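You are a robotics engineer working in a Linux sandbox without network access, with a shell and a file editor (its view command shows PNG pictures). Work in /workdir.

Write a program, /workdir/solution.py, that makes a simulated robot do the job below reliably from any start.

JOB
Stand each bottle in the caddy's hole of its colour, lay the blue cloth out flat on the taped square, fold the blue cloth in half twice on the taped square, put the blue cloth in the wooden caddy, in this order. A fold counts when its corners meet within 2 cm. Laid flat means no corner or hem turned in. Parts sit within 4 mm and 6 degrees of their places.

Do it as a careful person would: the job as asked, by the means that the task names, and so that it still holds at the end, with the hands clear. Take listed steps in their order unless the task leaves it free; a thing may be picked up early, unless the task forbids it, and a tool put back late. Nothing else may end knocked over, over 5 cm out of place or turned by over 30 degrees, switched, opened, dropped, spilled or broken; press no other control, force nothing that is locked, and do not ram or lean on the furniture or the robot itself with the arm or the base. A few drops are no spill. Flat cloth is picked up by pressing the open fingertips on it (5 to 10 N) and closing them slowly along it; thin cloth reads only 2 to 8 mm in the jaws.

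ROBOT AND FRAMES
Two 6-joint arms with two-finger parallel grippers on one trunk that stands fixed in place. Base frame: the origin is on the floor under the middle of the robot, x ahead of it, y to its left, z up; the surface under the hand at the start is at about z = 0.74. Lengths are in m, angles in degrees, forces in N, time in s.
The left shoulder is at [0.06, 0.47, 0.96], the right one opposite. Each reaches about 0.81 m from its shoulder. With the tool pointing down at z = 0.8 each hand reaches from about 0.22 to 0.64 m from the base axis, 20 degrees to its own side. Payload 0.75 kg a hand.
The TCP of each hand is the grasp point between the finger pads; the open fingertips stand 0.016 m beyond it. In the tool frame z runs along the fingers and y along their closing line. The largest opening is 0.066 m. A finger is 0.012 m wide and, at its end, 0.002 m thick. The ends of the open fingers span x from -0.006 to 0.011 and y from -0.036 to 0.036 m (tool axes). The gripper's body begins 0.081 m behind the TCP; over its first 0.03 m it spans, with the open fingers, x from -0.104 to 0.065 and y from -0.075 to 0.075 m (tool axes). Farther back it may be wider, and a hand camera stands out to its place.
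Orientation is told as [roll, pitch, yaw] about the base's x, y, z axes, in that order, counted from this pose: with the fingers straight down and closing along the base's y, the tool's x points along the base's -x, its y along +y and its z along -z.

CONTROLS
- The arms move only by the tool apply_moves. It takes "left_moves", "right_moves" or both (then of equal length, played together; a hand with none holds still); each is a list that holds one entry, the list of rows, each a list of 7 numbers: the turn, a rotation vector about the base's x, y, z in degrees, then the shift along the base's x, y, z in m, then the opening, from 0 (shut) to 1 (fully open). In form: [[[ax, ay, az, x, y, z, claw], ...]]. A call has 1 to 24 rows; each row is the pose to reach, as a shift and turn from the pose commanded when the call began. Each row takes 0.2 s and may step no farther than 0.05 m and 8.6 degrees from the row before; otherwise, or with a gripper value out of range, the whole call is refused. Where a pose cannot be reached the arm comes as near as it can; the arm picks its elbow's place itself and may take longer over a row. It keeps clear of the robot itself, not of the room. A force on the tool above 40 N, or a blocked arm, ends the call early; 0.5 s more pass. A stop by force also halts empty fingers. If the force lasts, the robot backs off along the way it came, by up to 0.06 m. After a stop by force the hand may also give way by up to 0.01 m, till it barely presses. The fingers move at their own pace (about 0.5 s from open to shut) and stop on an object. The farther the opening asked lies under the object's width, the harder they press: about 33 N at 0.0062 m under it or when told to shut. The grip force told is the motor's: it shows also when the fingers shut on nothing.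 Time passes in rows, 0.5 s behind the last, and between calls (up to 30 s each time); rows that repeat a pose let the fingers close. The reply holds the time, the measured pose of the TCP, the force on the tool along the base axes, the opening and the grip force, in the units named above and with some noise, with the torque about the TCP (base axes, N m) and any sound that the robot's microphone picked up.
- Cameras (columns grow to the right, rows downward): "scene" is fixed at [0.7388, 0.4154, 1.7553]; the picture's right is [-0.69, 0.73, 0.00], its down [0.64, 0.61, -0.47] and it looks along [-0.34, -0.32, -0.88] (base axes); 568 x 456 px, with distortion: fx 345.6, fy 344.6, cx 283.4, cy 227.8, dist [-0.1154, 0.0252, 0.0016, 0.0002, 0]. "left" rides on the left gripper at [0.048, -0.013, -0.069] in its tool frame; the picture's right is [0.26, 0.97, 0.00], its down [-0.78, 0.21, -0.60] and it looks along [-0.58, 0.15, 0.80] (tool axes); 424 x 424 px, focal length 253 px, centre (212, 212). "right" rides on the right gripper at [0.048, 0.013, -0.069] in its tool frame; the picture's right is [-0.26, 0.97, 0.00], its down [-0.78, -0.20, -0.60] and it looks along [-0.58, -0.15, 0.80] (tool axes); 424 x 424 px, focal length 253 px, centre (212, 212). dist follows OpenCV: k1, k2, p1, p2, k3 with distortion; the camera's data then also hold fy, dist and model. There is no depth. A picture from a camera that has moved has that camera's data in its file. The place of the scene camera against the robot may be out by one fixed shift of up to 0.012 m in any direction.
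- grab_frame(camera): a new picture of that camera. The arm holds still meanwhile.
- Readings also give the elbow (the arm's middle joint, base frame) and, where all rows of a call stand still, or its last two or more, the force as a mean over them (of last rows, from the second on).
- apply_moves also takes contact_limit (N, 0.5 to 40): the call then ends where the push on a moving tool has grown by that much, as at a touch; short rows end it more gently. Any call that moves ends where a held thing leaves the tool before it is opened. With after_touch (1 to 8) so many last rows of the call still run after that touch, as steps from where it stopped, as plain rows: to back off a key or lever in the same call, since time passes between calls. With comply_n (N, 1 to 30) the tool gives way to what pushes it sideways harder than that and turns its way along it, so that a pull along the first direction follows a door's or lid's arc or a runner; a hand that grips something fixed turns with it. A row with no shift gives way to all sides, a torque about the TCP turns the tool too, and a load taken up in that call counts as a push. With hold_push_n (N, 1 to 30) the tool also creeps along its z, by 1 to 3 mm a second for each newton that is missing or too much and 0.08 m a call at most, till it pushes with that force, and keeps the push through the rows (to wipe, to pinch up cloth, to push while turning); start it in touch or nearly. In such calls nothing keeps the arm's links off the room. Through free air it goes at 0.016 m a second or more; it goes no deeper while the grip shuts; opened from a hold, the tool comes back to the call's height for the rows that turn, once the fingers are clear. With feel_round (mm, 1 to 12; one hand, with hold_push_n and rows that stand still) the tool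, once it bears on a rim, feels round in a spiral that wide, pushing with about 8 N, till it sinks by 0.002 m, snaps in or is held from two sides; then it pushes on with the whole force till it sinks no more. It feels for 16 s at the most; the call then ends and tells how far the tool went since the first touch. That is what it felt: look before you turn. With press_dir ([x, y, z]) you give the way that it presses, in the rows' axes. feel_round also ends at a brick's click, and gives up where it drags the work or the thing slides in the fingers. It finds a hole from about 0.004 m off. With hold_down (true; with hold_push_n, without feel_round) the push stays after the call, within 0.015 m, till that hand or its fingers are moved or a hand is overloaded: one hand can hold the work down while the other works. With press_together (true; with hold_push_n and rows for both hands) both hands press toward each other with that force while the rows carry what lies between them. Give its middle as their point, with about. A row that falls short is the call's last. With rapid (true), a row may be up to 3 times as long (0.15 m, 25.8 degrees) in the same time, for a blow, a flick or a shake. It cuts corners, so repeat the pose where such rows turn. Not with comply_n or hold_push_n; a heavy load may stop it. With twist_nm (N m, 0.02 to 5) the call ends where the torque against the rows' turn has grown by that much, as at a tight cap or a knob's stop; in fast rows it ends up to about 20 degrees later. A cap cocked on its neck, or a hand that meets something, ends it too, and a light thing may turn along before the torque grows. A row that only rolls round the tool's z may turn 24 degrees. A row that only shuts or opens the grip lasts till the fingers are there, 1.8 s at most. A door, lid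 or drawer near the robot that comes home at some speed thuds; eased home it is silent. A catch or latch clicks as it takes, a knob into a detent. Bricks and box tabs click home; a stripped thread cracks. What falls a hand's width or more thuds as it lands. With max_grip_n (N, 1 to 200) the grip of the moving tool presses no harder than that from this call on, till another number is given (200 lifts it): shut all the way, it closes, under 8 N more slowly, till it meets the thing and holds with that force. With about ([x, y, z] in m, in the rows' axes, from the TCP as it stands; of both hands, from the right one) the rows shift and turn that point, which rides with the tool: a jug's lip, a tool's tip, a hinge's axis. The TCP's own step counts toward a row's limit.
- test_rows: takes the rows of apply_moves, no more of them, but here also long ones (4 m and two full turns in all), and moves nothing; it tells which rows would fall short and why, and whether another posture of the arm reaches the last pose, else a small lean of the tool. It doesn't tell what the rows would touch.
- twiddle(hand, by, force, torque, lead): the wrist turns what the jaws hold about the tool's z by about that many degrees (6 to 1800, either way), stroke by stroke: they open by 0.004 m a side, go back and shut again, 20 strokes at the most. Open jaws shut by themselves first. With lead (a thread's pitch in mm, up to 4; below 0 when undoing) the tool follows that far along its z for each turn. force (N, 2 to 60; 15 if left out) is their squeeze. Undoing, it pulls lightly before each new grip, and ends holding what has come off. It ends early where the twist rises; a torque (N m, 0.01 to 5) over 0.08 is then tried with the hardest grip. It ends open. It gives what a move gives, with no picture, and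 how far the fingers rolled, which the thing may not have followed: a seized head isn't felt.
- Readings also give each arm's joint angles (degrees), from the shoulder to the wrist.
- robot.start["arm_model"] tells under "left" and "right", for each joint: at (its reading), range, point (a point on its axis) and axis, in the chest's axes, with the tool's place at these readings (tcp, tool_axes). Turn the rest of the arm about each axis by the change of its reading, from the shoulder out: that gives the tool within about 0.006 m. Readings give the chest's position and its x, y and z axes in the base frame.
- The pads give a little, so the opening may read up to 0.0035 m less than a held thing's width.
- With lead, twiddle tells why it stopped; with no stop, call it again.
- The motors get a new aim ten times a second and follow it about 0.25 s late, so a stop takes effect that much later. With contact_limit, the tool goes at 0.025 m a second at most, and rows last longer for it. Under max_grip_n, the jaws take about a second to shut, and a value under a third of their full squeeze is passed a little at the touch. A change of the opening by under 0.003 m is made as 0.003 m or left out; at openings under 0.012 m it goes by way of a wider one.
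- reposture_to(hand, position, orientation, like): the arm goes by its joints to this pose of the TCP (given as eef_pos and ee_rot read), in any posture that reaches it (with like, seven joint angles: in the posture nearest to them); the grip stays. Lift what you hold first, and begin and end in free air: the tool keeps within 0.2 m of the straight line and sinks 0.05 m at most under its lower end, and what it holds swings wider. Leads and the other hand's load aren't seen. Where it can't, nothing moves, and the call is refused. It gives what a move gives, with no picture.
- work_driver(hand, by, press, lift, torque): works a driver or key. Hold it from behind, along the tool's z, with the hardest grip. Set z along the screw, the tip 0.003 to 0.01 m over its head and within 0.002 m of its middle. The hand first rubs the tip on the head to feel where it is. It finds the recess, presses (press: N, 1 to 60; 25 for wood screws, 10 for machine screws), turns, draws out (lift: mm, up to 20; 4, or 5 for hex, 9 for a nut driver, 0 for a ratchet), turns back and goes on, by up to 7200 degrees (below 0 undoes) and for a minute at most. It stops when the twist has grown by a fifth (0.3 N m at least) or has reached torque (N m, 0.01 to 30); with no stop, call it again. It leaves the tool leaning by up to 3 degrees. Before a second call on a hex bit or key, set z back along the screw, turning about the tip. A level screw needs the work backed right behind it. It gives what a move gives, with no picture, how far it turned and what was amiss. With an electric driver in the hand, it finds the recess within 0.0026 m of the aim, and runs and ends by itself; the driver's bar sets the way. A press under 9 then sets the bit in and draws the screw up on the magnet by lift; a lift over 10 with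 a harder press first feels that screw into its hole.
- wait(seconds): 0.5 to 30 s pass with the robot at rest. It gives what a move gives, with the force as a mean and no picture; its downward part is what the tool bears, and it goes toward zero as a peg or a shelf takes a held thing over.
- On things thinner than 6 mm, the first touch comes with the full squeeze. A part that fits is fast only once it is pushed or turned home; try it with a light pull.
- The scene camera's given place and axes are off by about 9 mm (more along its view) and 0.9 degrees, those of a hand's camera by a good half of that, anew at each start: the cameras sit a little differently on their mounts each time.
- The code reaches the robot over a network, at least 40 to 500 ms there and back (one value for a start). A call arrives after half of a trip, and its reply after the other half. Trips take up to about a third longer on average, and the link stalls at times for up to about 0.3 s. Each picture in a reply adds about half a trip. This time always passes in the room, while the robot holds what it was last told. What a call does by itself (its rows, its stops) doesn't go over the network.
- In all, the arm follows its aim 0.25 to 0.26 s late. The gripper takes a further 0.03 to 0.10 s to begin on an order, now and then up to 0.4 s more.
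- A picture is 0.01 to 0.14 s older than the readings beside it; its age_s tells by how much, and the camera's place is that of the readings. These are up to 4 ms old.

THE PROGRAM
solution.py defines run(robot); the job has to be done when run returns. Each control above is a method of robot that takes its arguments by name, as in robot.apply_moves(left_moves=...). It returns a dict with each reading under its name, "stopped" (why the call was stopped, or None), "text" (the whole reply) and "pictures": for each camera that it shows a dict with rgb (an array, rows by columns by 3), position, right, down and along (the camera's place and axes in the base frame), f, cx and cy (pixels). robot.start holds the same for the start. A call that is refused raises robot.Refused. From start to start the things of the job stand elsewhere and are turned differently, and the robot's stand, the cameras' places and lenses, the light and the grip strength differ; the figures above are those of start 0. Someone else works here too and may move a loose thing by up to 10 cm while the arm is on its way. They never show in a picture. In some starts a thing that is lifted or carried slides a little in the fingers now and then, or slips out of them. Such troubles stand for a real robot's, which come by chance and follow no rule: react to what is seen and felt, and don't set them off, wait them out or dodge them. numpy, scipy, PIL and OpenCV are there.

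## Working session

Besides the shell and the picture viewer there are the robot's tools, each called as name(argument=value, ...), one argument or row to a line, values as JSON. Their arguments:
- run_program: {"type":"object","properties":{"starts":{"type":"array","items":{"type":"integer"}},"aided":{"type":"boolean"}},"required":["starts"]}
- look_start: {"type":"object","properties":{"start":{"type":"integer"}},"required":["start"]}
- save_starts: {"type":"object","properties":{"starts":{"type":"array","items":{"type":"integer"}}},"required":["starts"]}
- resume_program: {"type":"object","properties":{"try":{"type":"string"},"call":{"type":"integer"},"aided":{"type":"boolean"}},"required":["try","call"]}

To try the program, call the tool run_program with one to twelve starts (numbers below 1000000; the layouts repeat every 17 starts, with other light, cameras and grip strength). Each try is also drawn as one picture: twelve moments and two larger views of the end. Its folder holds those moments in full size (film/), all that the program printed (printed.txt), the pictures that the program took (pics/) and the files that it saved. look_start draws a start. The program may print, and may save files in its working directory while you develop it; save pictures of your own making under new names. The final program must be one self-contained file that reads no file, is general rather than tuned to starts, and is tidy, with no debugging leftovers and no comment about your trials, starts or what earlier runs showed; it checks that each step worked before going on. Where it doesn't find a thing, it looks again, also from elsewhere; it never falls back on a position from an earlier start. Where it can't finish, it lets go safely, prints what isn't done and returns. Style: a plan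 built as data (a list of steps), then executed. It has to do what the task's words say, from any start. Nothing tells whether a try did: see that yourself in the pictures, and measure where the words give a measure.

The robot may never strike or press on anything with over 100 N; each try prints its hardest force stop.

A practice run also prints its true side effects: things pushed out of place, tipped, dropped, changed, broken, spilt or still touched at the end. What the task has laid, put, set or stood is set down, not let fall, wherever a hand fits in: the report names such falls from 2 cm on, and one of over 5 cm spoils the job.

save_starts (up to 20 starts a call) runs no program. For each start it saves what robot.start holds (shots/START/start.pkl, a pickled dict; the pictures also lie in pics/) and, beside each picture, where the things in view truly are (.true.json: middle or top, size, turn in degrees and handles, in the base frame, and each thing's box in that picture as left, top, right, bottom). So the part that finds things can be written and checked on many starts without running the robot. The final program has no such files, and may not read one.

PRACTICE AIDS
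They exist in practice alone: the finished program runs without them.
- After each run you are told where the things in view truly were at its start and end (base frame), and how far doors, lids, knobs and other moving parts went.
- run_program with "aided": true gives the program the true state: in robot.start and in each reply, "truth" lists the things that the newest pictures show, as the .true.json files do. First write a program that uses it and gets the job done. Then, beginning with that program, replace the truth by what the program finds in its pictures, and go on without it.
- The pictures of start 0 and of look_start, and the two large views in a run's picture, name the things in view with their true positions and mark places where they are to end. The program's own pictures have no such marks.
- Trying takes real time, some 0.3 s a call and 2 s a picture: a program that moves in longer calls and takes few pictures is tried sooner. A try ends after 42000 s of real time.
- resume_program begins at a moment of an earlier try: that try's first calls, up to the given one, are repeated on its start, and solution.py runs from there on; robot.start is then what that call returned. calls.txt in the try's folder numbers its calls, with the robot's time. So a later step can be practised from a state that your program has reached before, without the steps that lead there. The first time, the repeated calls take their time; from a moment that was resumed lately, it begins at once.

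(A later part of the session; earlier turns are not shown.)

run_program(
  starts=[205,206,207,208,209,210,211,212,213,214,215,216],
  aided=false,
)

```text
start 205: the program ran to its end; ended at 1022 s after 578 calls; force stops 0; side effects: none; picture: runs/057_start205/film.png
truly, at the start (base frame, m): white squeeze bottle middle [0.284, -0.398, 0.794], turned 175.0 degrees; violet squeeze bottle middle [0.278, -0.226, 0.794], turned -119.0 degrees; teal squeeze bottle middle [0.374, -0.544, 0.794], turned -143.0 degrees; black squeeze bottle middle [0.291, -0.319, 0.794], turned 98.0 degrees; blue cloth middle [0.594, 0.363, 0.754], its own corners [[0.625, 0.37, 0.741], [0.676, 0.319, 0.746], [0.557, 0.425, 0.743], [0.476, 0.422, 0.747]], 30% lying open; taped square top [0.432, 0.0, 0.74], turned -90.0 degrees; wooden caddy top [0.475, -0.35, 0.745], turned -90.0 degrees; wooden caddy middle [0.447, -0.35, 0.756], turned -90.0 degrees; yellow t-shirt middle [0.367, 0.338, 0.762], its own corners (two of the hem, then the upper outer ends) [[0.344, 0.389, 0.743], [0.373, 0.334, 0.742], [0.305, 0.306, 0.741], [0.482, 0.382, 0.741]], the middle of its top edge [0.402, 0.293, 0.742], 22% lying open
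truly, at the end (base frame, m): white squeeze bottle middle [0.365, -0.266, 0.799], turned -149.0 degrees; violet squeeze bottle middle [0.364, -0.322, 0.799], turned -121.0 degrees; teal squeeze bottle middle [0.365, -0.378, 0.799], turned -82.0 degrees; black squeeze bottle middle [0.364, -0.434, 0.799], turned 131.0 degrees; blue cloth middle [0.492, -0.343, 0.749], its own corners [[0.539, -0.267, 0.755], [0.546, -0.275, 0.746], [0.55, -0.279, 0.746], [0.527, -0.279, 0.769]], 27% lying open; taped square top [0.432, 0.0, 0.74], turned -90.0 degrees; wooden caddy top [0.475, -0.35, 0.745], turned -90.0 degrees; canvas post middle [0.342, 0.506, 0.766], turned 180.0 degrees; yellow t-shirt middle [0.367, 0.338, 0.762], its own corners (two of the hem, then the upper outer ends) [[0.344, 0.389, 0.743], [0.373, 0.334, 0.742], [0.305, 0.306, 0.741], [0.482, 0.382, 0.742]], the middle of its top edge [0.402, 0.293, 0.742], 22% lying open; canvas post middle [0.392, 0.506, 0.766], turned 180.0 degrees; steel ball middle [0.342, 0.554, 0.76], turned 180.0 degrees; canvas post middle [0.442, 0.506, 0.766], turned 180.0 degrees; steel ball middle [0.392, 0.554, 0.76], turned 180.0 degrees; wooden caddy middle [0.447, -0.35, 0.756], turned -90.0 degrees; steel ball middle [0.442, 0.554, 0.76], turned 180.0 degrees; canvas post middle [0.492, 0.506, 0.766], turned 180.0 degrees
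stand each bottle in its hole: the white bottle may have been moved
All steps are done.

start 206: the program ran to its end; ended at 1078 s after 553 calls; force stops 0; side effects: none; picture: runs/057_start206/film.png
truly, at the start (base frame, m): white squeeze bottle middle [0.273, -0.344, 0.794], turned -15.0 degrees; violet squeeze bottle middle [0.272, -0.252, 0.794], turned -152.0 degrees; teal squeeze bottle middle [0.26, -0.41, 0.794], turned 95.0 degrees; black squeeze bottle middle [0.329, -0.507, 0.794], turned 132.0 degrees; blue cloth middle [0.6, 0.335, 0.754], its own corners [[0.644, 0.372, 0.741], [0.694, 0.321, 0.748], [0.484, 0.256, 0.741], [0.487, 0.41, 0.743]], 42% lying open; taped square top [0.432, 0.0, 0.74], turned -90.0 degrees; wooden caddy top [0.475, -0.35, 0.745], turned -90.0 degrees; yellow t-shirt middle [0.367, 0.338, 0.762], its own corners (two of the hem, then the upper outer ends) [[0.344, 0.389, 0.743], [0.373, 0.334, 0.742], [0.305, 0.306, 0.741], [0.482, 0.382, 0.741]], the middle of its top edge [0.402, 0.293, 0.742], 22% lying open; wooden caddy middle [0.447, -0.35, 0.756], turned -90.0 degrees
truly, at the end (base frame, m): white squeeze bottle middle [0.364, -0.267, 0.799], turned 48.0 degrees; violet squeeze bottle middle [0.366, -0.323, 0.799], turned -152.0 degrees; teal squeeze bottle middle [0.366, -0.378, 0.799], turned 125.0 degrees; black squeeze bottle middle [0.364, -0.433, 0.799], turned -174.0 degrees; blue cloth middle [0.495, -0.343, 0.751], its own corners [[0.546, -0.273, 0.759], [0.544, -0.27, 0.753], [0.547, -0.269, 0.749], [0.551, -0.274, 0.746]], 27% lying open; taped square top [0.432, 0.0, 0.74], turned -90.0 degrees; wooden caddy top [0.475, -0.35, 0.745], turned -90.0 degrees;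 canvas post middle [0.342, 0.506, 0.766], turned 180.0 degrees; yellow t-shirt middle [0.367, 0.338, 0.762], its own corners (two of the hem, then the upper outer ends) [[0.344, 0.389, 0.743], [0.373, 0.334, 0.742], [0.305, 0.306, 0.741], [0.482, 0.382, 0.741]], the middle of its top edge [0.402, 0.293, 0.742], 22% lying open; canvas post middle [0.392, 0.506, 0.766], turned 180.0 degrees; steel ball middle [0.342, 0.554, 0.76], turned 180.0 degrees; canvas post middle [0.442, 0.506, 0.766], turned 180.0 degrees; steel ball middle [0.392, 0.554, 0.76], turned 180.0 degrees; wooden caddy middle [0.447, -0.35, 0.756], turned -90.0 degrees; steel ball middle [0.442, 0.554, 0.76], turned 180.0 degrees; canvas post middle [0.492, 0.506, 0.766], turned 180.0 degrees
stand each bottle in its hole: the black bottle may have been moved
All steps are done.

start 207: the program ran to its end; ended at 948 s after 525 calls; force stops 0; side effects: none; picture: runs/057_start207/film.png
truly, at the start (base frame, m): white squeeze bottle middle [0.279, -0.382, 0.794], turned -180.0 degrees; violet squeeze bottle middle [0.289, -0.243, 0.794], turned 179.0 degrees; teal squeeze bottle middle [0.269, -0.492, 0.794], turned 163.0 degrees; black squeeze bottle middle [0.28, -0.326, 0.794], turned 83.0 degrees; blue cloth middle [0.623, 0.334, 0.756], its own corners [[0.648, 0.353, 0.741], [0.702, 0.3, 0.742], [0.635, 0.268, 0.743], [0.522, 0.42, 0.741]], 35% lying open; taped square top [0.432, 0.0, 0.74], turned -90.0 degrees; wooden caddy top [0.475, -0.35, 0.745], turned -90.0 degrees; wooden caddy middle [0.447, -0.35, 0.756], turned -90.0 degrees; yellow t-shirt middle [0.367, 0.338, 0.762], its own corners (two of the hem, then the upper outer ends) [[0.344, 0.389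, 0.743], [0.373, 0.334, 0.742], [0.305, 0.306, 0.741], [0.482, 0.382, 0.741]], the middle of its top edge [0.402, 0.293, 0.742], 22% lying open
truly, at the end (base frame, m): white squeeze bottle middle [0.365, -0.267, 0.799], turned -138.0 degrees; violet squeeze bottle middle [0.366, -0.323, 0.799], turned -131.0 degrees; teal squeeze bottle middle [0.365, -0.378, 0.799], turned -144.0 degrees; black squeeze bottle middle [0.364, -0.433, 0.799], turned 96.0 degrees; blue cloth middle [0.494, -0.344, 0.749], its own corners [[0.551, -0.275, 0.751], [0.546, -0.272, 0.75], [0.546, -0.275, 0.753], [0.552, -0.282, 0.749]], 27% lying open; taped square top [0.432, 0.0, 0.74], turned -90.0 degrees; wooden caddy top [0.475, -0.35, 0.745], turned -90.0 degrees; canvas post middle [0.342, 0.506, 0.766], turned 180.0 degrees; yellow t-shirt middle [0.367, 0.338, 0.762], its own corners (two of the hem, then the upper outer ends) [[0.344, 0.389, 0.743], [0.373, 0.334, 0.742], [0.305, 0.306, 0.741], [0.482, 0.382, 0.741]], the middle of its top edge [0.402, 0.293, 0.742], 22% lying open; canvas post middle [0.392, 0.506, 0.766], turned 180.0 degrees; steel ball middle [0.342, 0.554, 0.76], turned 180.0 degrees; canvas post middle [0.442, 0.506, 0.766], turned 180.0 degrees; wooden caddy middle [0.447, -0.35, 0.756], turned -90.0 degrees; steel ball middle [0.392, 0.554, 0.76], turned -180.0 degrees; steel ball middle [0.442, 0.554, 0.76], turned -180.0 degrees; canvas post middle [0.492, 0.506, 0.766], turned 180.0 degrees
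lay the cloth flat on the square: the trailing cloth shows no tip to take
All steps are done.

start 208: the program ran to its end; ended at 613 s after 350 calls; force stops 0; side effects: none; picture: runs/057_start208/film.png
truly, at the start (base frame, m): white squeeze bottle middle [0.262, -0.423, 0.794], turned -178.0 degrees; violet squeeze bottle middle [0.267, -0.243, 0.794], turned -175.0 degrees; teal squeeze bottle middle [0.321, -0.581, 0.794], turned -15.0 degrees; black squeeze bottle middle [0.277, -0.345, 0.794], turned -172.0 degrees; blue cloth middle [0.567, 0.361, 0.757], its own corners [[0.593, 0.371, 0.741], [0.634, 0.263, 0.763], [0.587, 0.404, 0.767], [0.513, 0.47, 0.742]], 31% lying open; taped square top [0.432, 0.0, 0.74], turned -90.0 degrees; wooden caddy top [0.475, -0.35, 0.745], turned -90.0 degrees; wooden caddy middle [0.447, -0.35, 0.756], turned -90.0 degrees; yellow t-shirt middle [0.367, 0.338, 0.762], its own corners (two of the hem, then the upper outer ends) [[0.344, 0.389, 0.743], [0.373, 0.334, 0.742], [0.305, 0.306, 0.741], [0.482, 0.382, 0.741]], the middle of its top edge [0.402, 0.293, 0.742], 22% lying open
truly, at the end (base frame, m): white squeeze bottle middle [0.365, -0.267, 0.799], turned -136.0 degrees; violet squeeze bottle middle [0.365, -0.322, 0.799], turned -166.0 degrees; teal squeeze bottle middle [0.365, -0.378, 0.799], turned 56.0 degrees; black squeeze bottle middle [0.365, -0.435, 0.799], turned -155.0 degrees; blue cloth middle [0.476, -0.327, 0.749], its own corners [[0.513, -0.252, 0.746], [0.511, -0.247, 0.753], [0.507, -0.242, 0.753], [0.505, -0.245, 0.75]], 27% lying open; taped square top [0.432, 0.0, 0.74], turned -90.0 degrees; wooden caddy top [0.476, -0.35, 0.745], turned -90.0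 degrees; canvas post middle [0.342, 0.506, 0.766], turned 180.0 degrees; yellow t-shirt middle [0.367, 0.338, 0.762], its own corners (two of the hem, then the upper outer ends) [[0.344, 0.389, 0.743], [0.373, 0.334, 0.742], [0.305, 0.306, 0.741], [0.482, 0.382, 0.741]], the middle of its top edge [0.402, 0.293, 0.742], 22% lying open; canvas post middle [0.392, 0.506, 0.766], turned 180.0 degrees; steel ball middle [0.342, 0.554, 0.76], turned 180.0 degrees; canvas post middle [0.442, 0.506, 0.766], turned 180.0 degrees; steel ball middle [0.392, 0.554, 0.76], turned -180.0 degrees; wooden caddy middle [0.447, -0.35, 0.756], turned -90.0 degrees; steel ball middle [0.442, 0.554, 0.76], turned -180.0 degrees; canvas post middle [0.492, 0.506, 0.766], turned 180.0 degrees
stand each bottle in its hole: the white bottle may have been moved
lay the cloth flat on the square: the fingers have not caught the cloth
All steps are done.

start 209: the program ran to its end; ended at 1152 s after 603 calls; force stops 0; side effects: none; picture: runs/057_start209/film.png
truly, at the start (base frame, m): white squeeze bottle middle [0.276, -0.516, 0.794], turned -152.0 degrees; violet squeeze bottle middle [0.338, -0.51, 0.794], turned -76.0 degrees; teal squeeze bottle middle [0.28, -0.378, 0.794], turned -115.0 degrees; blue cloth middle [0.596, 0.331, 0.756], its own corners [[0.639, 0.333, 0.741], [0.644, 0.198, 0.741], [0.507, 0.393, 0.776], [0.528, 0.427, 0.741]], 39% lying open; taped square top [0.432, 0.0, 0.74], turned -90.0 degrees; wooden caddy top [0.475, -0.35, 0.745], turned -90.0 degrees; wooden caddy middle [0.447, -0.35, 0.756], turned -90.0 degrees; yellow t-shirt middle [0.367, 0.338, 0.762], its own corners (two of the hem, then the upper outer ends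) [[0.344, 0.389, 0.743], [0.373, 0.334, 0.742], [0.305, 0.306, 0.741], [0.482, 0.382, 0.741]], the middle of its top edge [0.402, 0.293, 0.742], 22% lying open
truly, at the end (base frame, m): white squeeze bottle middle [0.365, -0.265, 0.799], turned -88.0 degrees; violet squeeze bottle middle [0.366, -0.321, 0.799], turned -22.0 degrees; teal squeeze bottle middle [0.365, -0.379, 0.799], turned -92.0 degrees; black squeeze bottle middle [0.365, -0.433, 0.799], turned -173.0 degrees; blue cloth middle [0.493, -0.344, 0.749], its own corners [[0.548, -0.277, 0.748], [0.546, -0.271, 0.751], [0.545, -0.276, 0.761], [0.55, -0.282, 0.748]], 27% lying open; taped square top [0.432, 0.0, 0.74], turned -90.0 degrees; wooden caddy top [0.475, -0.35, 0.745], turned -90.0 degrees; canvas post middle [0.342, 0.506, 0.766], turned 180.0 degrees; yellow t-shirt middle [0.367, 0.338, 0.762], its own corners (two of the hem, then the upper outer ends) [[0.344, 0.389, 0.743], [0.373, 0.334, 0.742], [0.305, 0.306, 0.741], [0.482, 0.382, 0.741]], the middle of its top edge [0.402, 0.293, 0.742], 22% lying open; canvas post middle [0.392, 0.506, 0.766], turned 180.0 degrees; steel ball middle [0.342, 0.554, 0.76], turned 180.0 degrees; canvas post middle [0.442, 0.506, 0.766], turned 180.0 degrees; steel ball middle [0.392, 0.554, 0.76], turned 180.0 degrees; wooden caddy middle [0.447, -0.35, 0.756], turned -90.0 degrees; steel ball middle [0.442, 0.554, 0.76], turned 180.0 degrees; canvas post middle [0.492, 0.506, 0.766], turned 180.0 degrees
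All steps are done.

start 210: the program ran to its end; ended at 476 s after 265 calls; force stops 0; side effects: none; picture: runs/057_start210/film.png
truly, at the start (base frame, m): white squeeze bottle middle [0.298, -0.535, 0.794], turned 150.0 degrees; violet squeeze bottle middle [0.272, -0.218, 0.794], turned -29.0 degrees; teal squeeze bottle middle [0.29, -0.399, 0.794], turned -151.0 degrees; black squeeze bottle middle [0.271, -0.299, 0.794], turned -49.0 degrees; blue cloth middle [0.616, 0.323, 0.758], its own corners [[0.647, 0.342, 0.741], [0.705, 0.318, 0.743], [0.512, 0.32, 0.764], [0.514, 0.376, 0.741]], 28% lying open; taped square top [0.432, 0.0, 0.74], turned -90.0 degrees; wooden caddy top [0.475, -0.35, 0.745], turned -90.0 degrees; wooden caddy middle [0.447, -0.35, 0.756], turned -90.0 degrees; yellow t-shirt middle [0.367, 0.338, 0.762], its own corners (two of the hem, then the upper outer ends) [[0.344, 0.389, 0.743], [0.373, 0.334, 0.742], [0.305, 0.306, 0.741], [0.482, 0.382, 0.741]], the middle of its top edge [0.402, 0.293, 0.742], 22% lying open
truly, at the end (base frame, m): white squeeze bottle middle [0.364, -0.266, 0.799], turned -142.0 degrees; violet squeeze bottle middle [0.364, -0.321, 0.799], turned 17.0 degrees; teal squeeze bottle middle [0.364, -0.379, 0.799], turned -122.0 degrees; black squeeze bottle middle [0.365, -0.433, 0.799], turned -40.0 degrees; blue cloth middle [0.485, -0.339, 0.749], its own corners [[0.534, -0.269, 0.746], [0.528, -0.266, 0.755], [0.526, -0.26, 0.749], [0.527, -0.262, 0.748]], 27% lying open; taped square top [0.432, 0.0, 0.74], turned -90.0 degrees; wooden caddy top [0.475, -0.35, 0.745], turned -90.0 degrees; canvas post middle [0.342, 0.506, 0.766], turned 180.0 degrees; yellow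 t-shirt middle [0.367, 0.338, 0.762], its own corners (two of the hem, then the upper outer ends) [[0.344, 0.389, 0.743], [0.373, 0.334, 0.742], [0.305, 0.306, 0.741], [0.482, 0.382, 0.741]], the middle of its top edge [0.402, 0.293, 0.742], 22% lying open; canvas post middle [0.392, 0.506, 0.766], turned 180.0 degrees; steel ball middle [0.342, 0.554, 0.76], turned 180.0 degrees; canvas post middle [0.442, 0.506, 0.766], turned 180.0 degrees; steel ball middle [0.392, 0.554, 0.76], turned 180.0 degrees; wooden caddy middle [0.447, -0.35, 0.756], turned -90.0 degrees; steel ball middle [0.442, 0.554, 0.76], turned 180.0 degrees; canvas post middle [0.492, 0.506, 0.766], turned 180.0 degrees
All steps are done.

start 211: the program ran to its end; ended at 630 s after 320 calls; force stops 0; side effects: none; picture: runs/057_start211/film.png
truly, at the start (base frame, m): white squeeze bottle middle [0.281, -0.391, 0.794], turned -109.0 degrees; violet squeeze bottle middle [0.271, -0.212, 0.794], turned -37.0 degrees; teal squeeze bottle middle [0.373, -0.566, 0.794], turned 80.0 degrees; black squeeze bottle middle [0.283, -0.311, 0.794], turned 166.0 degrees; blue cloth middle [0.623, 0.342, 0.758], its own corners [[0.656, 0.337, 0.741], [0.698, 0.291, 0.743], [0.625, 0.294, 0.758], [0.539, 0.437, 0.741]], 28% lying open; taped square top [0.432, 0.0, 0.74], turned -90.0 degrees; wooden caddy top [0.475, -0.35, 0.745], turned -90.0 degrees; wooden caddy middle [0.447, -0.35, 0.756], turned -90.0 degrees; yellow t-shirt middle [0.367, 0.338, 0.762], its own corners (two of the hem, then the upper outer ends) [[0.344, 0.389, 0.743], [0.373, 0.334, 0.742], [0.305, 0.306, 0.741], [0.482, 0.382, 0.741]], the middle of its top edge [0.402, 0.293, 0.742], 22%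 lying open
truly, at the end (base frame, m): white squeeze bottle middle [0.366, -0.267, 0.799], turned -76.0 degrees; violet squeeze bottle middle [0.364, -0.321, 0.799], turned -42.0 degrees; teal squeeze bottle middle [0.364, -0.378, 0.799], turned 144.0 degrees; black squeeze bottle middle [0.364, -0.433, 0.799], turned 178.0 degrees; blue cloth middle [0.493, -0.339, 0.749], its own corners [[0.55, -0.273, 0.749], [0.542, -0.268, 0.754], [0.542, -0.263, 0.753], [0.545, -0.267, 0.75]], 27% lying open; taped square top [0.432, 0.0, 0.74], turned -90.0 degrees; wooden caddy top [0.475, -0.35, 0.745], turned -90.0 degrees; canvas post middle [0.342, 0.506, 0.766], turned 180.0 degrees; yellow t-shirt middle [0.367, 0.338, 0.762], its own corners (two of the hem, then the upper outer ends) [[0.344, 0.389, 0.743], [0.373, 0.334, 0.742], [0.305, 0.306, 0.741], [0.482, 0.382, 0.741]], the middle of its top edge [0.402, 0.293, 0.742], 22% lying open; canvas post middle [0.392, 0.506, 0.766], turned 180.0 degrees; steel ball middle [0.342, 0.554, 0.76], turned 180.0 degrees; canvas post middle [0.442, 0.506, 0.766], turned 180.0 degrees; steel ball middle [0.392, 0.554, 0.76], turned -180.0 degrees; wooden caddy middle [0.447, -0.35, 0.756], turned -90.0 degrees; steel ball middle [0.442, 0.554, 0.76], turned -180.0 degrees; canvas post middle [0.492, 0.506, 0.766], turned 180.0 degrees
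stand each bottle in its hole: the white bottle may have been moved
All steps are done.

start 212: the program ran to its end; ended at 523 s after 292 calls; force stops 0; side effects: none; picture: runs/057_start212/film.png
truly, at the start (base frame, m): white squeeze bottle middle [0.284, -0.285, 0.794], turned -177.0 degrees; violet squeeze bottle middle [0.286, -0.228, 0.794], turned -152.0 degrees; teal squeeze bottle middle [0.267, -0.426, 0.794], turned 76.0 degrees; black squeeze bottle middle [0.28, -0.522, 0.794], turned -153.0 degrees; blue cloth middle [0.6, 0.345, 0.753], its own corners [[0.631, 0.347, 0.741], [0.679, 0.306, 0.741], [0.56, 0.266, 0.741], [0.505, 0.451, 0.741]], 37% lying open; taped square top [0.432, 0.0, 0.74], turned -90.0 degrees; wooden caddy top [0.475, -0.35, 0.745], turned -90.0 degrees; yellow t-shirt middle [0.367, 0.338, 0.762], its own corners (two of the hem, then the upper outer ends) [[0.344, 0.389, 0.743], [0.373, 0.334, 0.742], [0.305, 0.306, 0.741], [0.482, 0.382, 0.741]], the middle of its top edge [0.402, 0.293, 0.742], 22% lying open; wooden caddy middle [0.447, -0.35, 0.756], turned -90.0 degrees
truly, at the end (base frame, m): white squeeze bottle middle [0.364, -0.267, 0.799], turned -165.0 degrees; violet squeeze bottle middle [0.364, -0.323, 0.799], turned -155.0 degrees; teal squeeze bottle middle [0.365, -0.378, 0.799], turned 111.0 degrees; black squeeze bottle middle [0.365, -0.434, 0.799], turned -92.0 degrees; blue cloth middle [0.493, -0.34, 0.749], its own corners [[0.54, -0.265, 0.75], [0.544, -0.27, 0.746], [0.549, -0.276, 0.746], [0.538, -0.27, 0.756]], 27% lying open; taped square top [0.432, 0.0, 0.74], turned -90.0 degrees; wooden caddy top [0.475, -0.35, 0.745], turned -90.0 degrees; canvas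 post middle [0.342, 0.506, 0.766], turned 180.0 degrees; yellow t-shirt middle [0.367, 0.338, 0.762], its own corners (two of the hem, then the upper outer ends) [[0.344, 0.389, 0.743], [0.373, 0.334, 0.742], [0.305, 0.306, 0.741], [0.482, 0.382, 0.741]], the middle of its top edge [0.402, 0.293, 0.742], 22% lying open; canvas post middle [0.392, 0.506, 0.766], turned 180.0 degrees; steel ball middle [0.342, 0.554, 0.76], turned 180.0 degrees; canvas post middle [0.442, 0.506, 0.766], turned 180.0 degrees; steel ball middle [0.392, 0.554, 0.76], turned 180.0 degrees; wooden caddy middle [0.447, -0.35, 0.756], turned -90.0 degrees; steel ball middle [0.442, 0.554, 0.76], turned 180.0 degrees; canvas post middle [0.492, 0.506, 0.766], turned 180.0 degrees
All steps are done.

start 213: the program ran to its end; ended at 429 s after 249 calls; force stops 0; side effects: none; picture: runs/057_start213/film.png
truly, at the start (base frame, m): white squeeze bottle middle [0.274, -0.414, 0.794], turned 14.0 degrees; violet squeeze bottle middle [0.274, -0.293, 0.794], turned -92.0 degrees; teal squeeze bottle middle [0.306, -0.534, 0.794], turned 5.0 degrees; black squeeze bottle middle [0.29, -0.352, 0.794], turned -5.0 degrees; blue cloth middle [0.567, 0.361, 0.757], its own corners [[0.593, 0.371, 0.741], [0.634, 0.263, 0.763], [0.587, 0.404, 0.767], [0.513, 0.47, 0.742]], 31% lying open; taped square top [0.432, 0.0, 0.74], turned -90.0 degrees; wooden caddy top [0.475, -0.35, 0.745], turned -90.0 degrees; wooden caddy middle [0.447, -0.35, 0.756], turned -90.0 degrees; yellow t-shirt middle [0.367, 0.338, 0.762], its own corners (two of the hem, then the upper outer ends) [[0.344, 0.389, 0.743], [0.373, 0.334, 0.742], [0.305, 0.306, 0.741], [0.482, 0.382, 0.741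]], the middle of its top edge [0.402, 0.293, 0.742], 22% lying open
truly, at the end (base frame, m): white squeeze bottle middle [0.366, -0.266, 0.799], turned 52.0 degrees; violet squeeze bottle middle [0.364, -0.322, 0.799], turned 24.0 degrees; teal squeeze bottle middle [0.365, -0.377, 0.799], turned 86.0 degrees; black squeeze bottle middle [0.364, -0.435, 0.799], turned 14.0 degrees; blue cloth middle [0.496, -0.346, 0.75], its own corners [[0.553, -0.28, 0.758], [0.552, -0.274, 0.751], [0.552, -0.279, 0.749], [0.555, -0.282, 0.746]], 27% lying open; taped square top [0.432, 0.0, 0.74], turned -90.0 degrees; wooden caddy top [0.476, -0.35, 0.745], turned -90.0 degrees; canvas post middle [0.342, 0.506, 0.766], turned 180.0 degrees; yellow t-shirt middle [0.367, 0.338, 0.762], its own corners (two of the hem, then the upper outer ends) [[0.344, 0.389, 0.743], [0.373, 0.334, 0.742], [0.305, 0.306, 0.741], [0.482, 0.382, 0.741]], the middle of its top edge [0.402, 0.293, 0.742], 22% lying open; canvas post middle [0.392, 0.506, 0.766], turned 180.0 degrees; steel ball middle [0.342, 0.554, 0.76], turned 180.0 degrees; canvas post middle [0.442, 0.506, 0.766], turned 180.0 degrees; steel ball middle [0.392, 0.554, 0.76], turned -180.0 degrees; wooden caddy middle [0.447, -0.35, 0.756], turned -90.0 degrees; steel ball middle [0.442, 0.554, 0.76], turned -180.0 degrees; canvas post middle [0.492, 0.506, 0.766], turned 180.0 degrees
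stand each bottle in its hole: the white bottle may have been moved
All steps are done.

start 214: the program ran to its end; ended at 935 s after 524 calls; force stops 0; side effects: none; picture: runs/057_start214/film.png
truly, at the start (base frame, m): white squeeze bottle middle [0.264, -0.428, 0.794], turned 82.0 degrees; violet squeeze bottle middle [0.285, -0.254, 0.794], turned 159.0 degrees; teal squeeze bottle middle [0.34, -0.55, 0.794], turned 38.0 degrees; black squeeze bottle middle [0.295, -0.314, 0.794], turned 176.0 degrees; blue cloth middle [0.613, 0.335, 0.762], its own corners [[0.635, 0.346, 0.741], [0.66, 0.231, 0.741], [0.653, 0.345, 0.798], [0.528, 0.386, 0.741]], 30% lying open; taped square top [0.432, 0.0, 0.74], turned -90.0 degrees; wooden caddy top [0.475, -0.35, 0.745], turned -90.0 degrees; wooden caddy middle [0.447, -0.35, 0.756], turned -90.0 degrees; yellow t-shirt middle [0.367, 0.338, 0.762], its own corners (two of the hem, then the upper outer ends) [[0.344, 0.389, 0.743], [0.373, 0.334, 0.742], [0.305, 0.306, 0.741], [0.482, 0.382, 0.741]], the middle of its top edge [0.402, 0.293, 0.742], 22% lying open
truly, at the end (base frame, m): white squeeze bottle middle [0.365, -0.267, 0.799], turned 114.0 degrees; violet squeeze bottle middle [0.364, -0.323, 0.799], turned -39.0 degrees; teal squeeze bottle middle [0.365, -0.378, 0.799], turned 101.0 degrees; black squeeze bottle middle [0.364, -0.433, 0.799], turned -141.0 degrees; blue cloth middle [0.49, -0.343, 0.749], its own corners [[0.543, -0.273, 0.754], [0.538, -0.272, 0.752], [0.541, -0.274, 0.756], [0.546, -0.279, 0.746]], 27% lying open; taped square top [0.432, 0.0, 0.74], turned -90.0 degrees; wooden caddy top [0.475, -0.35, 0.745], turned -90.0 degrees; canvas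 post middle [0.342, 0.506, 0.766], turned 180.0 degrees; yellow t-shirt middle [0.367, 0.338, 0.762], its own corners (two of the hem, then the upper outer ends) [[0.344, 0.389, 0.743], [0.373, 0.334, 0.742], [0.305, 0.306, 0.741], [0.482, 0.382, 0.741]], the middle of its top edge [0.402, 0.293, 0.742], 22% lying open; canvas post middle [0.392, 0.506, 0.766], turned 180.0 degrees; steel ball middle [0.342, 0.554, 0.76], turned 180.0 degrees; canvas post middle [0.442, 0.506, 0.766], turned 180.0 degrees; steel ball middle [0.392, 0.554, 0.76], turned 180.0 degrees; wooden caddy middle [0.447, -0.35, 0.756], turned -90.0 degrees; steel ball middle [0.442, 0.554, 0.76], turned 180.0 degrees; canvas post middle [0.492, 0.506, 0.766], turned 180.0 degrees
stand each bottle in its hole: the white bottle may have been moved
fold the cloth in half: the cloth is not in the fingers
All steps are done.

start 215: the program ran to its end; ended at 837 s after 485 calls; force stops 0; side effects: none; picture: runs/057_start215/film.png
truly, at the start (base frame, m): white squeeze bottle middle [0.369, -0.534, 0.794], turned -125.0 degrees; violet squeeze bottle middle [0.317, -0.239, 0.794], turned 8.0 degrees; teal squeeze bottle middle [0.319, -0.426, 0.794], turned -178.0 degrees; black squeeze bottle middle [0.318, -0.329, 0.794], turned -60.0 degrees; blue cloth middle [0.66, 0.342, 0.756], its own corners [[0.687, 0.364, 0.741], [0.733, 0.297, 0.755], [0.724, 0.338, 0.794], [0.547, 0.42, 0.741]], 32% lying open; taped square top [0.482, 0.0, 0.74], turned -90.0 degrees; wooden caddy top [0.525, -0.35, 0.745], turned -90.0 degrees; wooden caddy middle [0.497, -0.35, 0.756], turned -90.0 degrees; yellow t-shirt middle [0.417, 0.338, 0.762], its own corners (two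 of the hem, then the upper outer ends) [[0.394, 0.389, 0.743], [0.423, 0.334, 0.742], [0.355, 0.305, 0.741], [0.532, 0.382, 0.741]], the middle of its top edge [0.452, 0.293, 0.742], 22% lying open
truly, at the end (base frame, m): white squeeze bottle middle [0.413, -0.265, 0.799], turned -63.0 degrees; violet squeeze bottle middle [0.415, -0.323, 0.799], turned 19.0 degrees; teal squeeze bottle middle [0.415, -0.379, 0.799], turned -133.0 degrees; black squeeze bottle middle [0.414, -0.434, 0.799], turned -43.0 degrees; blue cloth middle [0.546, -0.341, 0.749], its own corners [[0.603, -0.275, 0.746], [0.601, -0.277, 0.761], [0.602, -0.269, 0.749], [0.6, -0.271, 0.747]], 27% lying open; taped square top [0.482, 0.0, 0.74], turned -90.0 degrees; wooden caddy top [0.525, -0.35, 0.745], turned -90.0 degrees; canvas post middle [0.392, 0.506, 0.766], turned 180.0 degrees; yellow t-shirt middle [0.417, 0.338, 0.762], its own corners (two of the hem, then the upper outer ends) [[0.394, 0.389, 0.743], [0.423, 0.334, 0.742], [0.355, 0.305, 0.741], [0.532, 0.382, 0.741]], the middle of its top edge [0.452, 0.293, 0.742], 22% lying open; canvas post middle [0.442, 0.506, 0.766], turned 180.0 degrees; steel ball middle [0.392, 0.554, 0.76], turned 180.0 degrees; canvas post middle [0.492, 0.506, 0.766], turned 180.0 degrees; steel ball middle [0.442, 0.554, 0.76], turned 180.0 degrees; wooden caddy middle [0.497, -0.35, 0.756], turned -90.0 degrees; steel ball middle [0.492, 0.554, 0.76], turned 180.0 degrees; canvas post middle [0.542, 0.506, 0.766], turned 180.0 degrees
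All steps are done.

start 216: the program ran to its end; ended at 618 s after 359 calls; force stops 0; side effects: none; picture: runs/057_start216/film.png
truly, at the start (base frame, m): white squeeze bottle middle [0.323, -0.564, 0.794], turned -179.0 degrees; violet squeeze bottle middle [0.273, -0.246, 0.794], turned -94.0 degrees; teal squeeze bottle middle [0.274, -0.399, 0.794], turned -169.0 degrees; black squeeze bottle middle [0.286, -0.313, 0.794], turned 179.0 degrees; blue cloth middle [0.593, 0.301, 0.752], its own corners [[0.635, 0.321, 0.741], [0.625, 0.212, 0.741], [0.561, 0.204, 0.746], [0.503, 0.41, 0.741]], 47% lying open; taped square top [0.432, 0.0, 0.74], turned -90.0 degrees; wooden caddy top [0.475, -0.35, 0.745], turned -90.0 degrees; wooden caddy middle [0.447, -0.35, 0.756], turned -90.0 degrees; yellow t-shirt middle [0.367, 0.338, 0.762], its own corners (two of the hem, then the upper outer ends) [[0.344, 0.389, 0.743], [0.373, 0.334, 0.742], [0.305, 0.306, 0.741], [0.482, 0.382, 0.741]], the middle of its top edge [0.402, 0.293, 0.742], 22% lying open; folded yellow t-shirt middle [0.755, -0.113, 0.771], turned -89.0 degrees; folded yellow t-shirt middle [0.753, -0.11, 0.75], turned -91.0 degrees
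truly, at the end (base frame, m): white squeeze bottle middle [0.364, -0.267, 0.799], turned -107.0 degrees; violet squeeze bottle middle [0.365, -0.321, 0.799], turned -64.0 degrees; teal squeeze bottle middle [0.364, -0.378, 0.799], turned -140.0 degrees; black squeeze bottle middle [0.364, -0.434, 0.799], turned -178.0 degrees; blue cloth middle [0.496, -0.345, 0.749], its own corners [[0.554, -0.277, 0.749], [0.552, -0.274, 0.754], [0.554, -0.278, 0.755], [0.556, -0.283, 0.746]], 27% lying open; taped square top [0.432, 0.0, 0.74], turned -90.0 degrees; wooden caddy top [0.475, -0.35, 0.745], turned -90.0 degrees; canvas post middle [0.342, 0.506, 0.766], turned 180.0 degrees; yellow t-shirt middle [0.367, 0.338, 0.762], its own corners (two of the hem, then the upper outer ends) [[0.344, 0.389, 0.743], [0.373, 0.334, 0.742], [0.305, 0.306, 0.741], [0.482, 0.382, 0.741]], the middle of its top edge [0.402, 0.293, 0.742], 22% lying open; canvas post middle [0.392, 0.506, 0.766], turned 180.0 degrees; steel ball middle [0.342, 0.554, 0.76], turned 180.0 degrees; canvas post middle [0.442, 0.506, 0.766], turned 180.0 degrees; steel ball middle [0.392, 0.554, 0.76], turned 180.0 degrees; wooden caddy middle [0.447, -0.35, 0.756], turned -90.0 degrees; steel ball middle [0.442, 0.554, 0.76], turned 180.0 degrees; canvas post middle [0.492, 0.506, 0.766], turned 180.0 degrees
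lay the cloth flat on the square: the cloth is not in the fingers
All steps are done.
```

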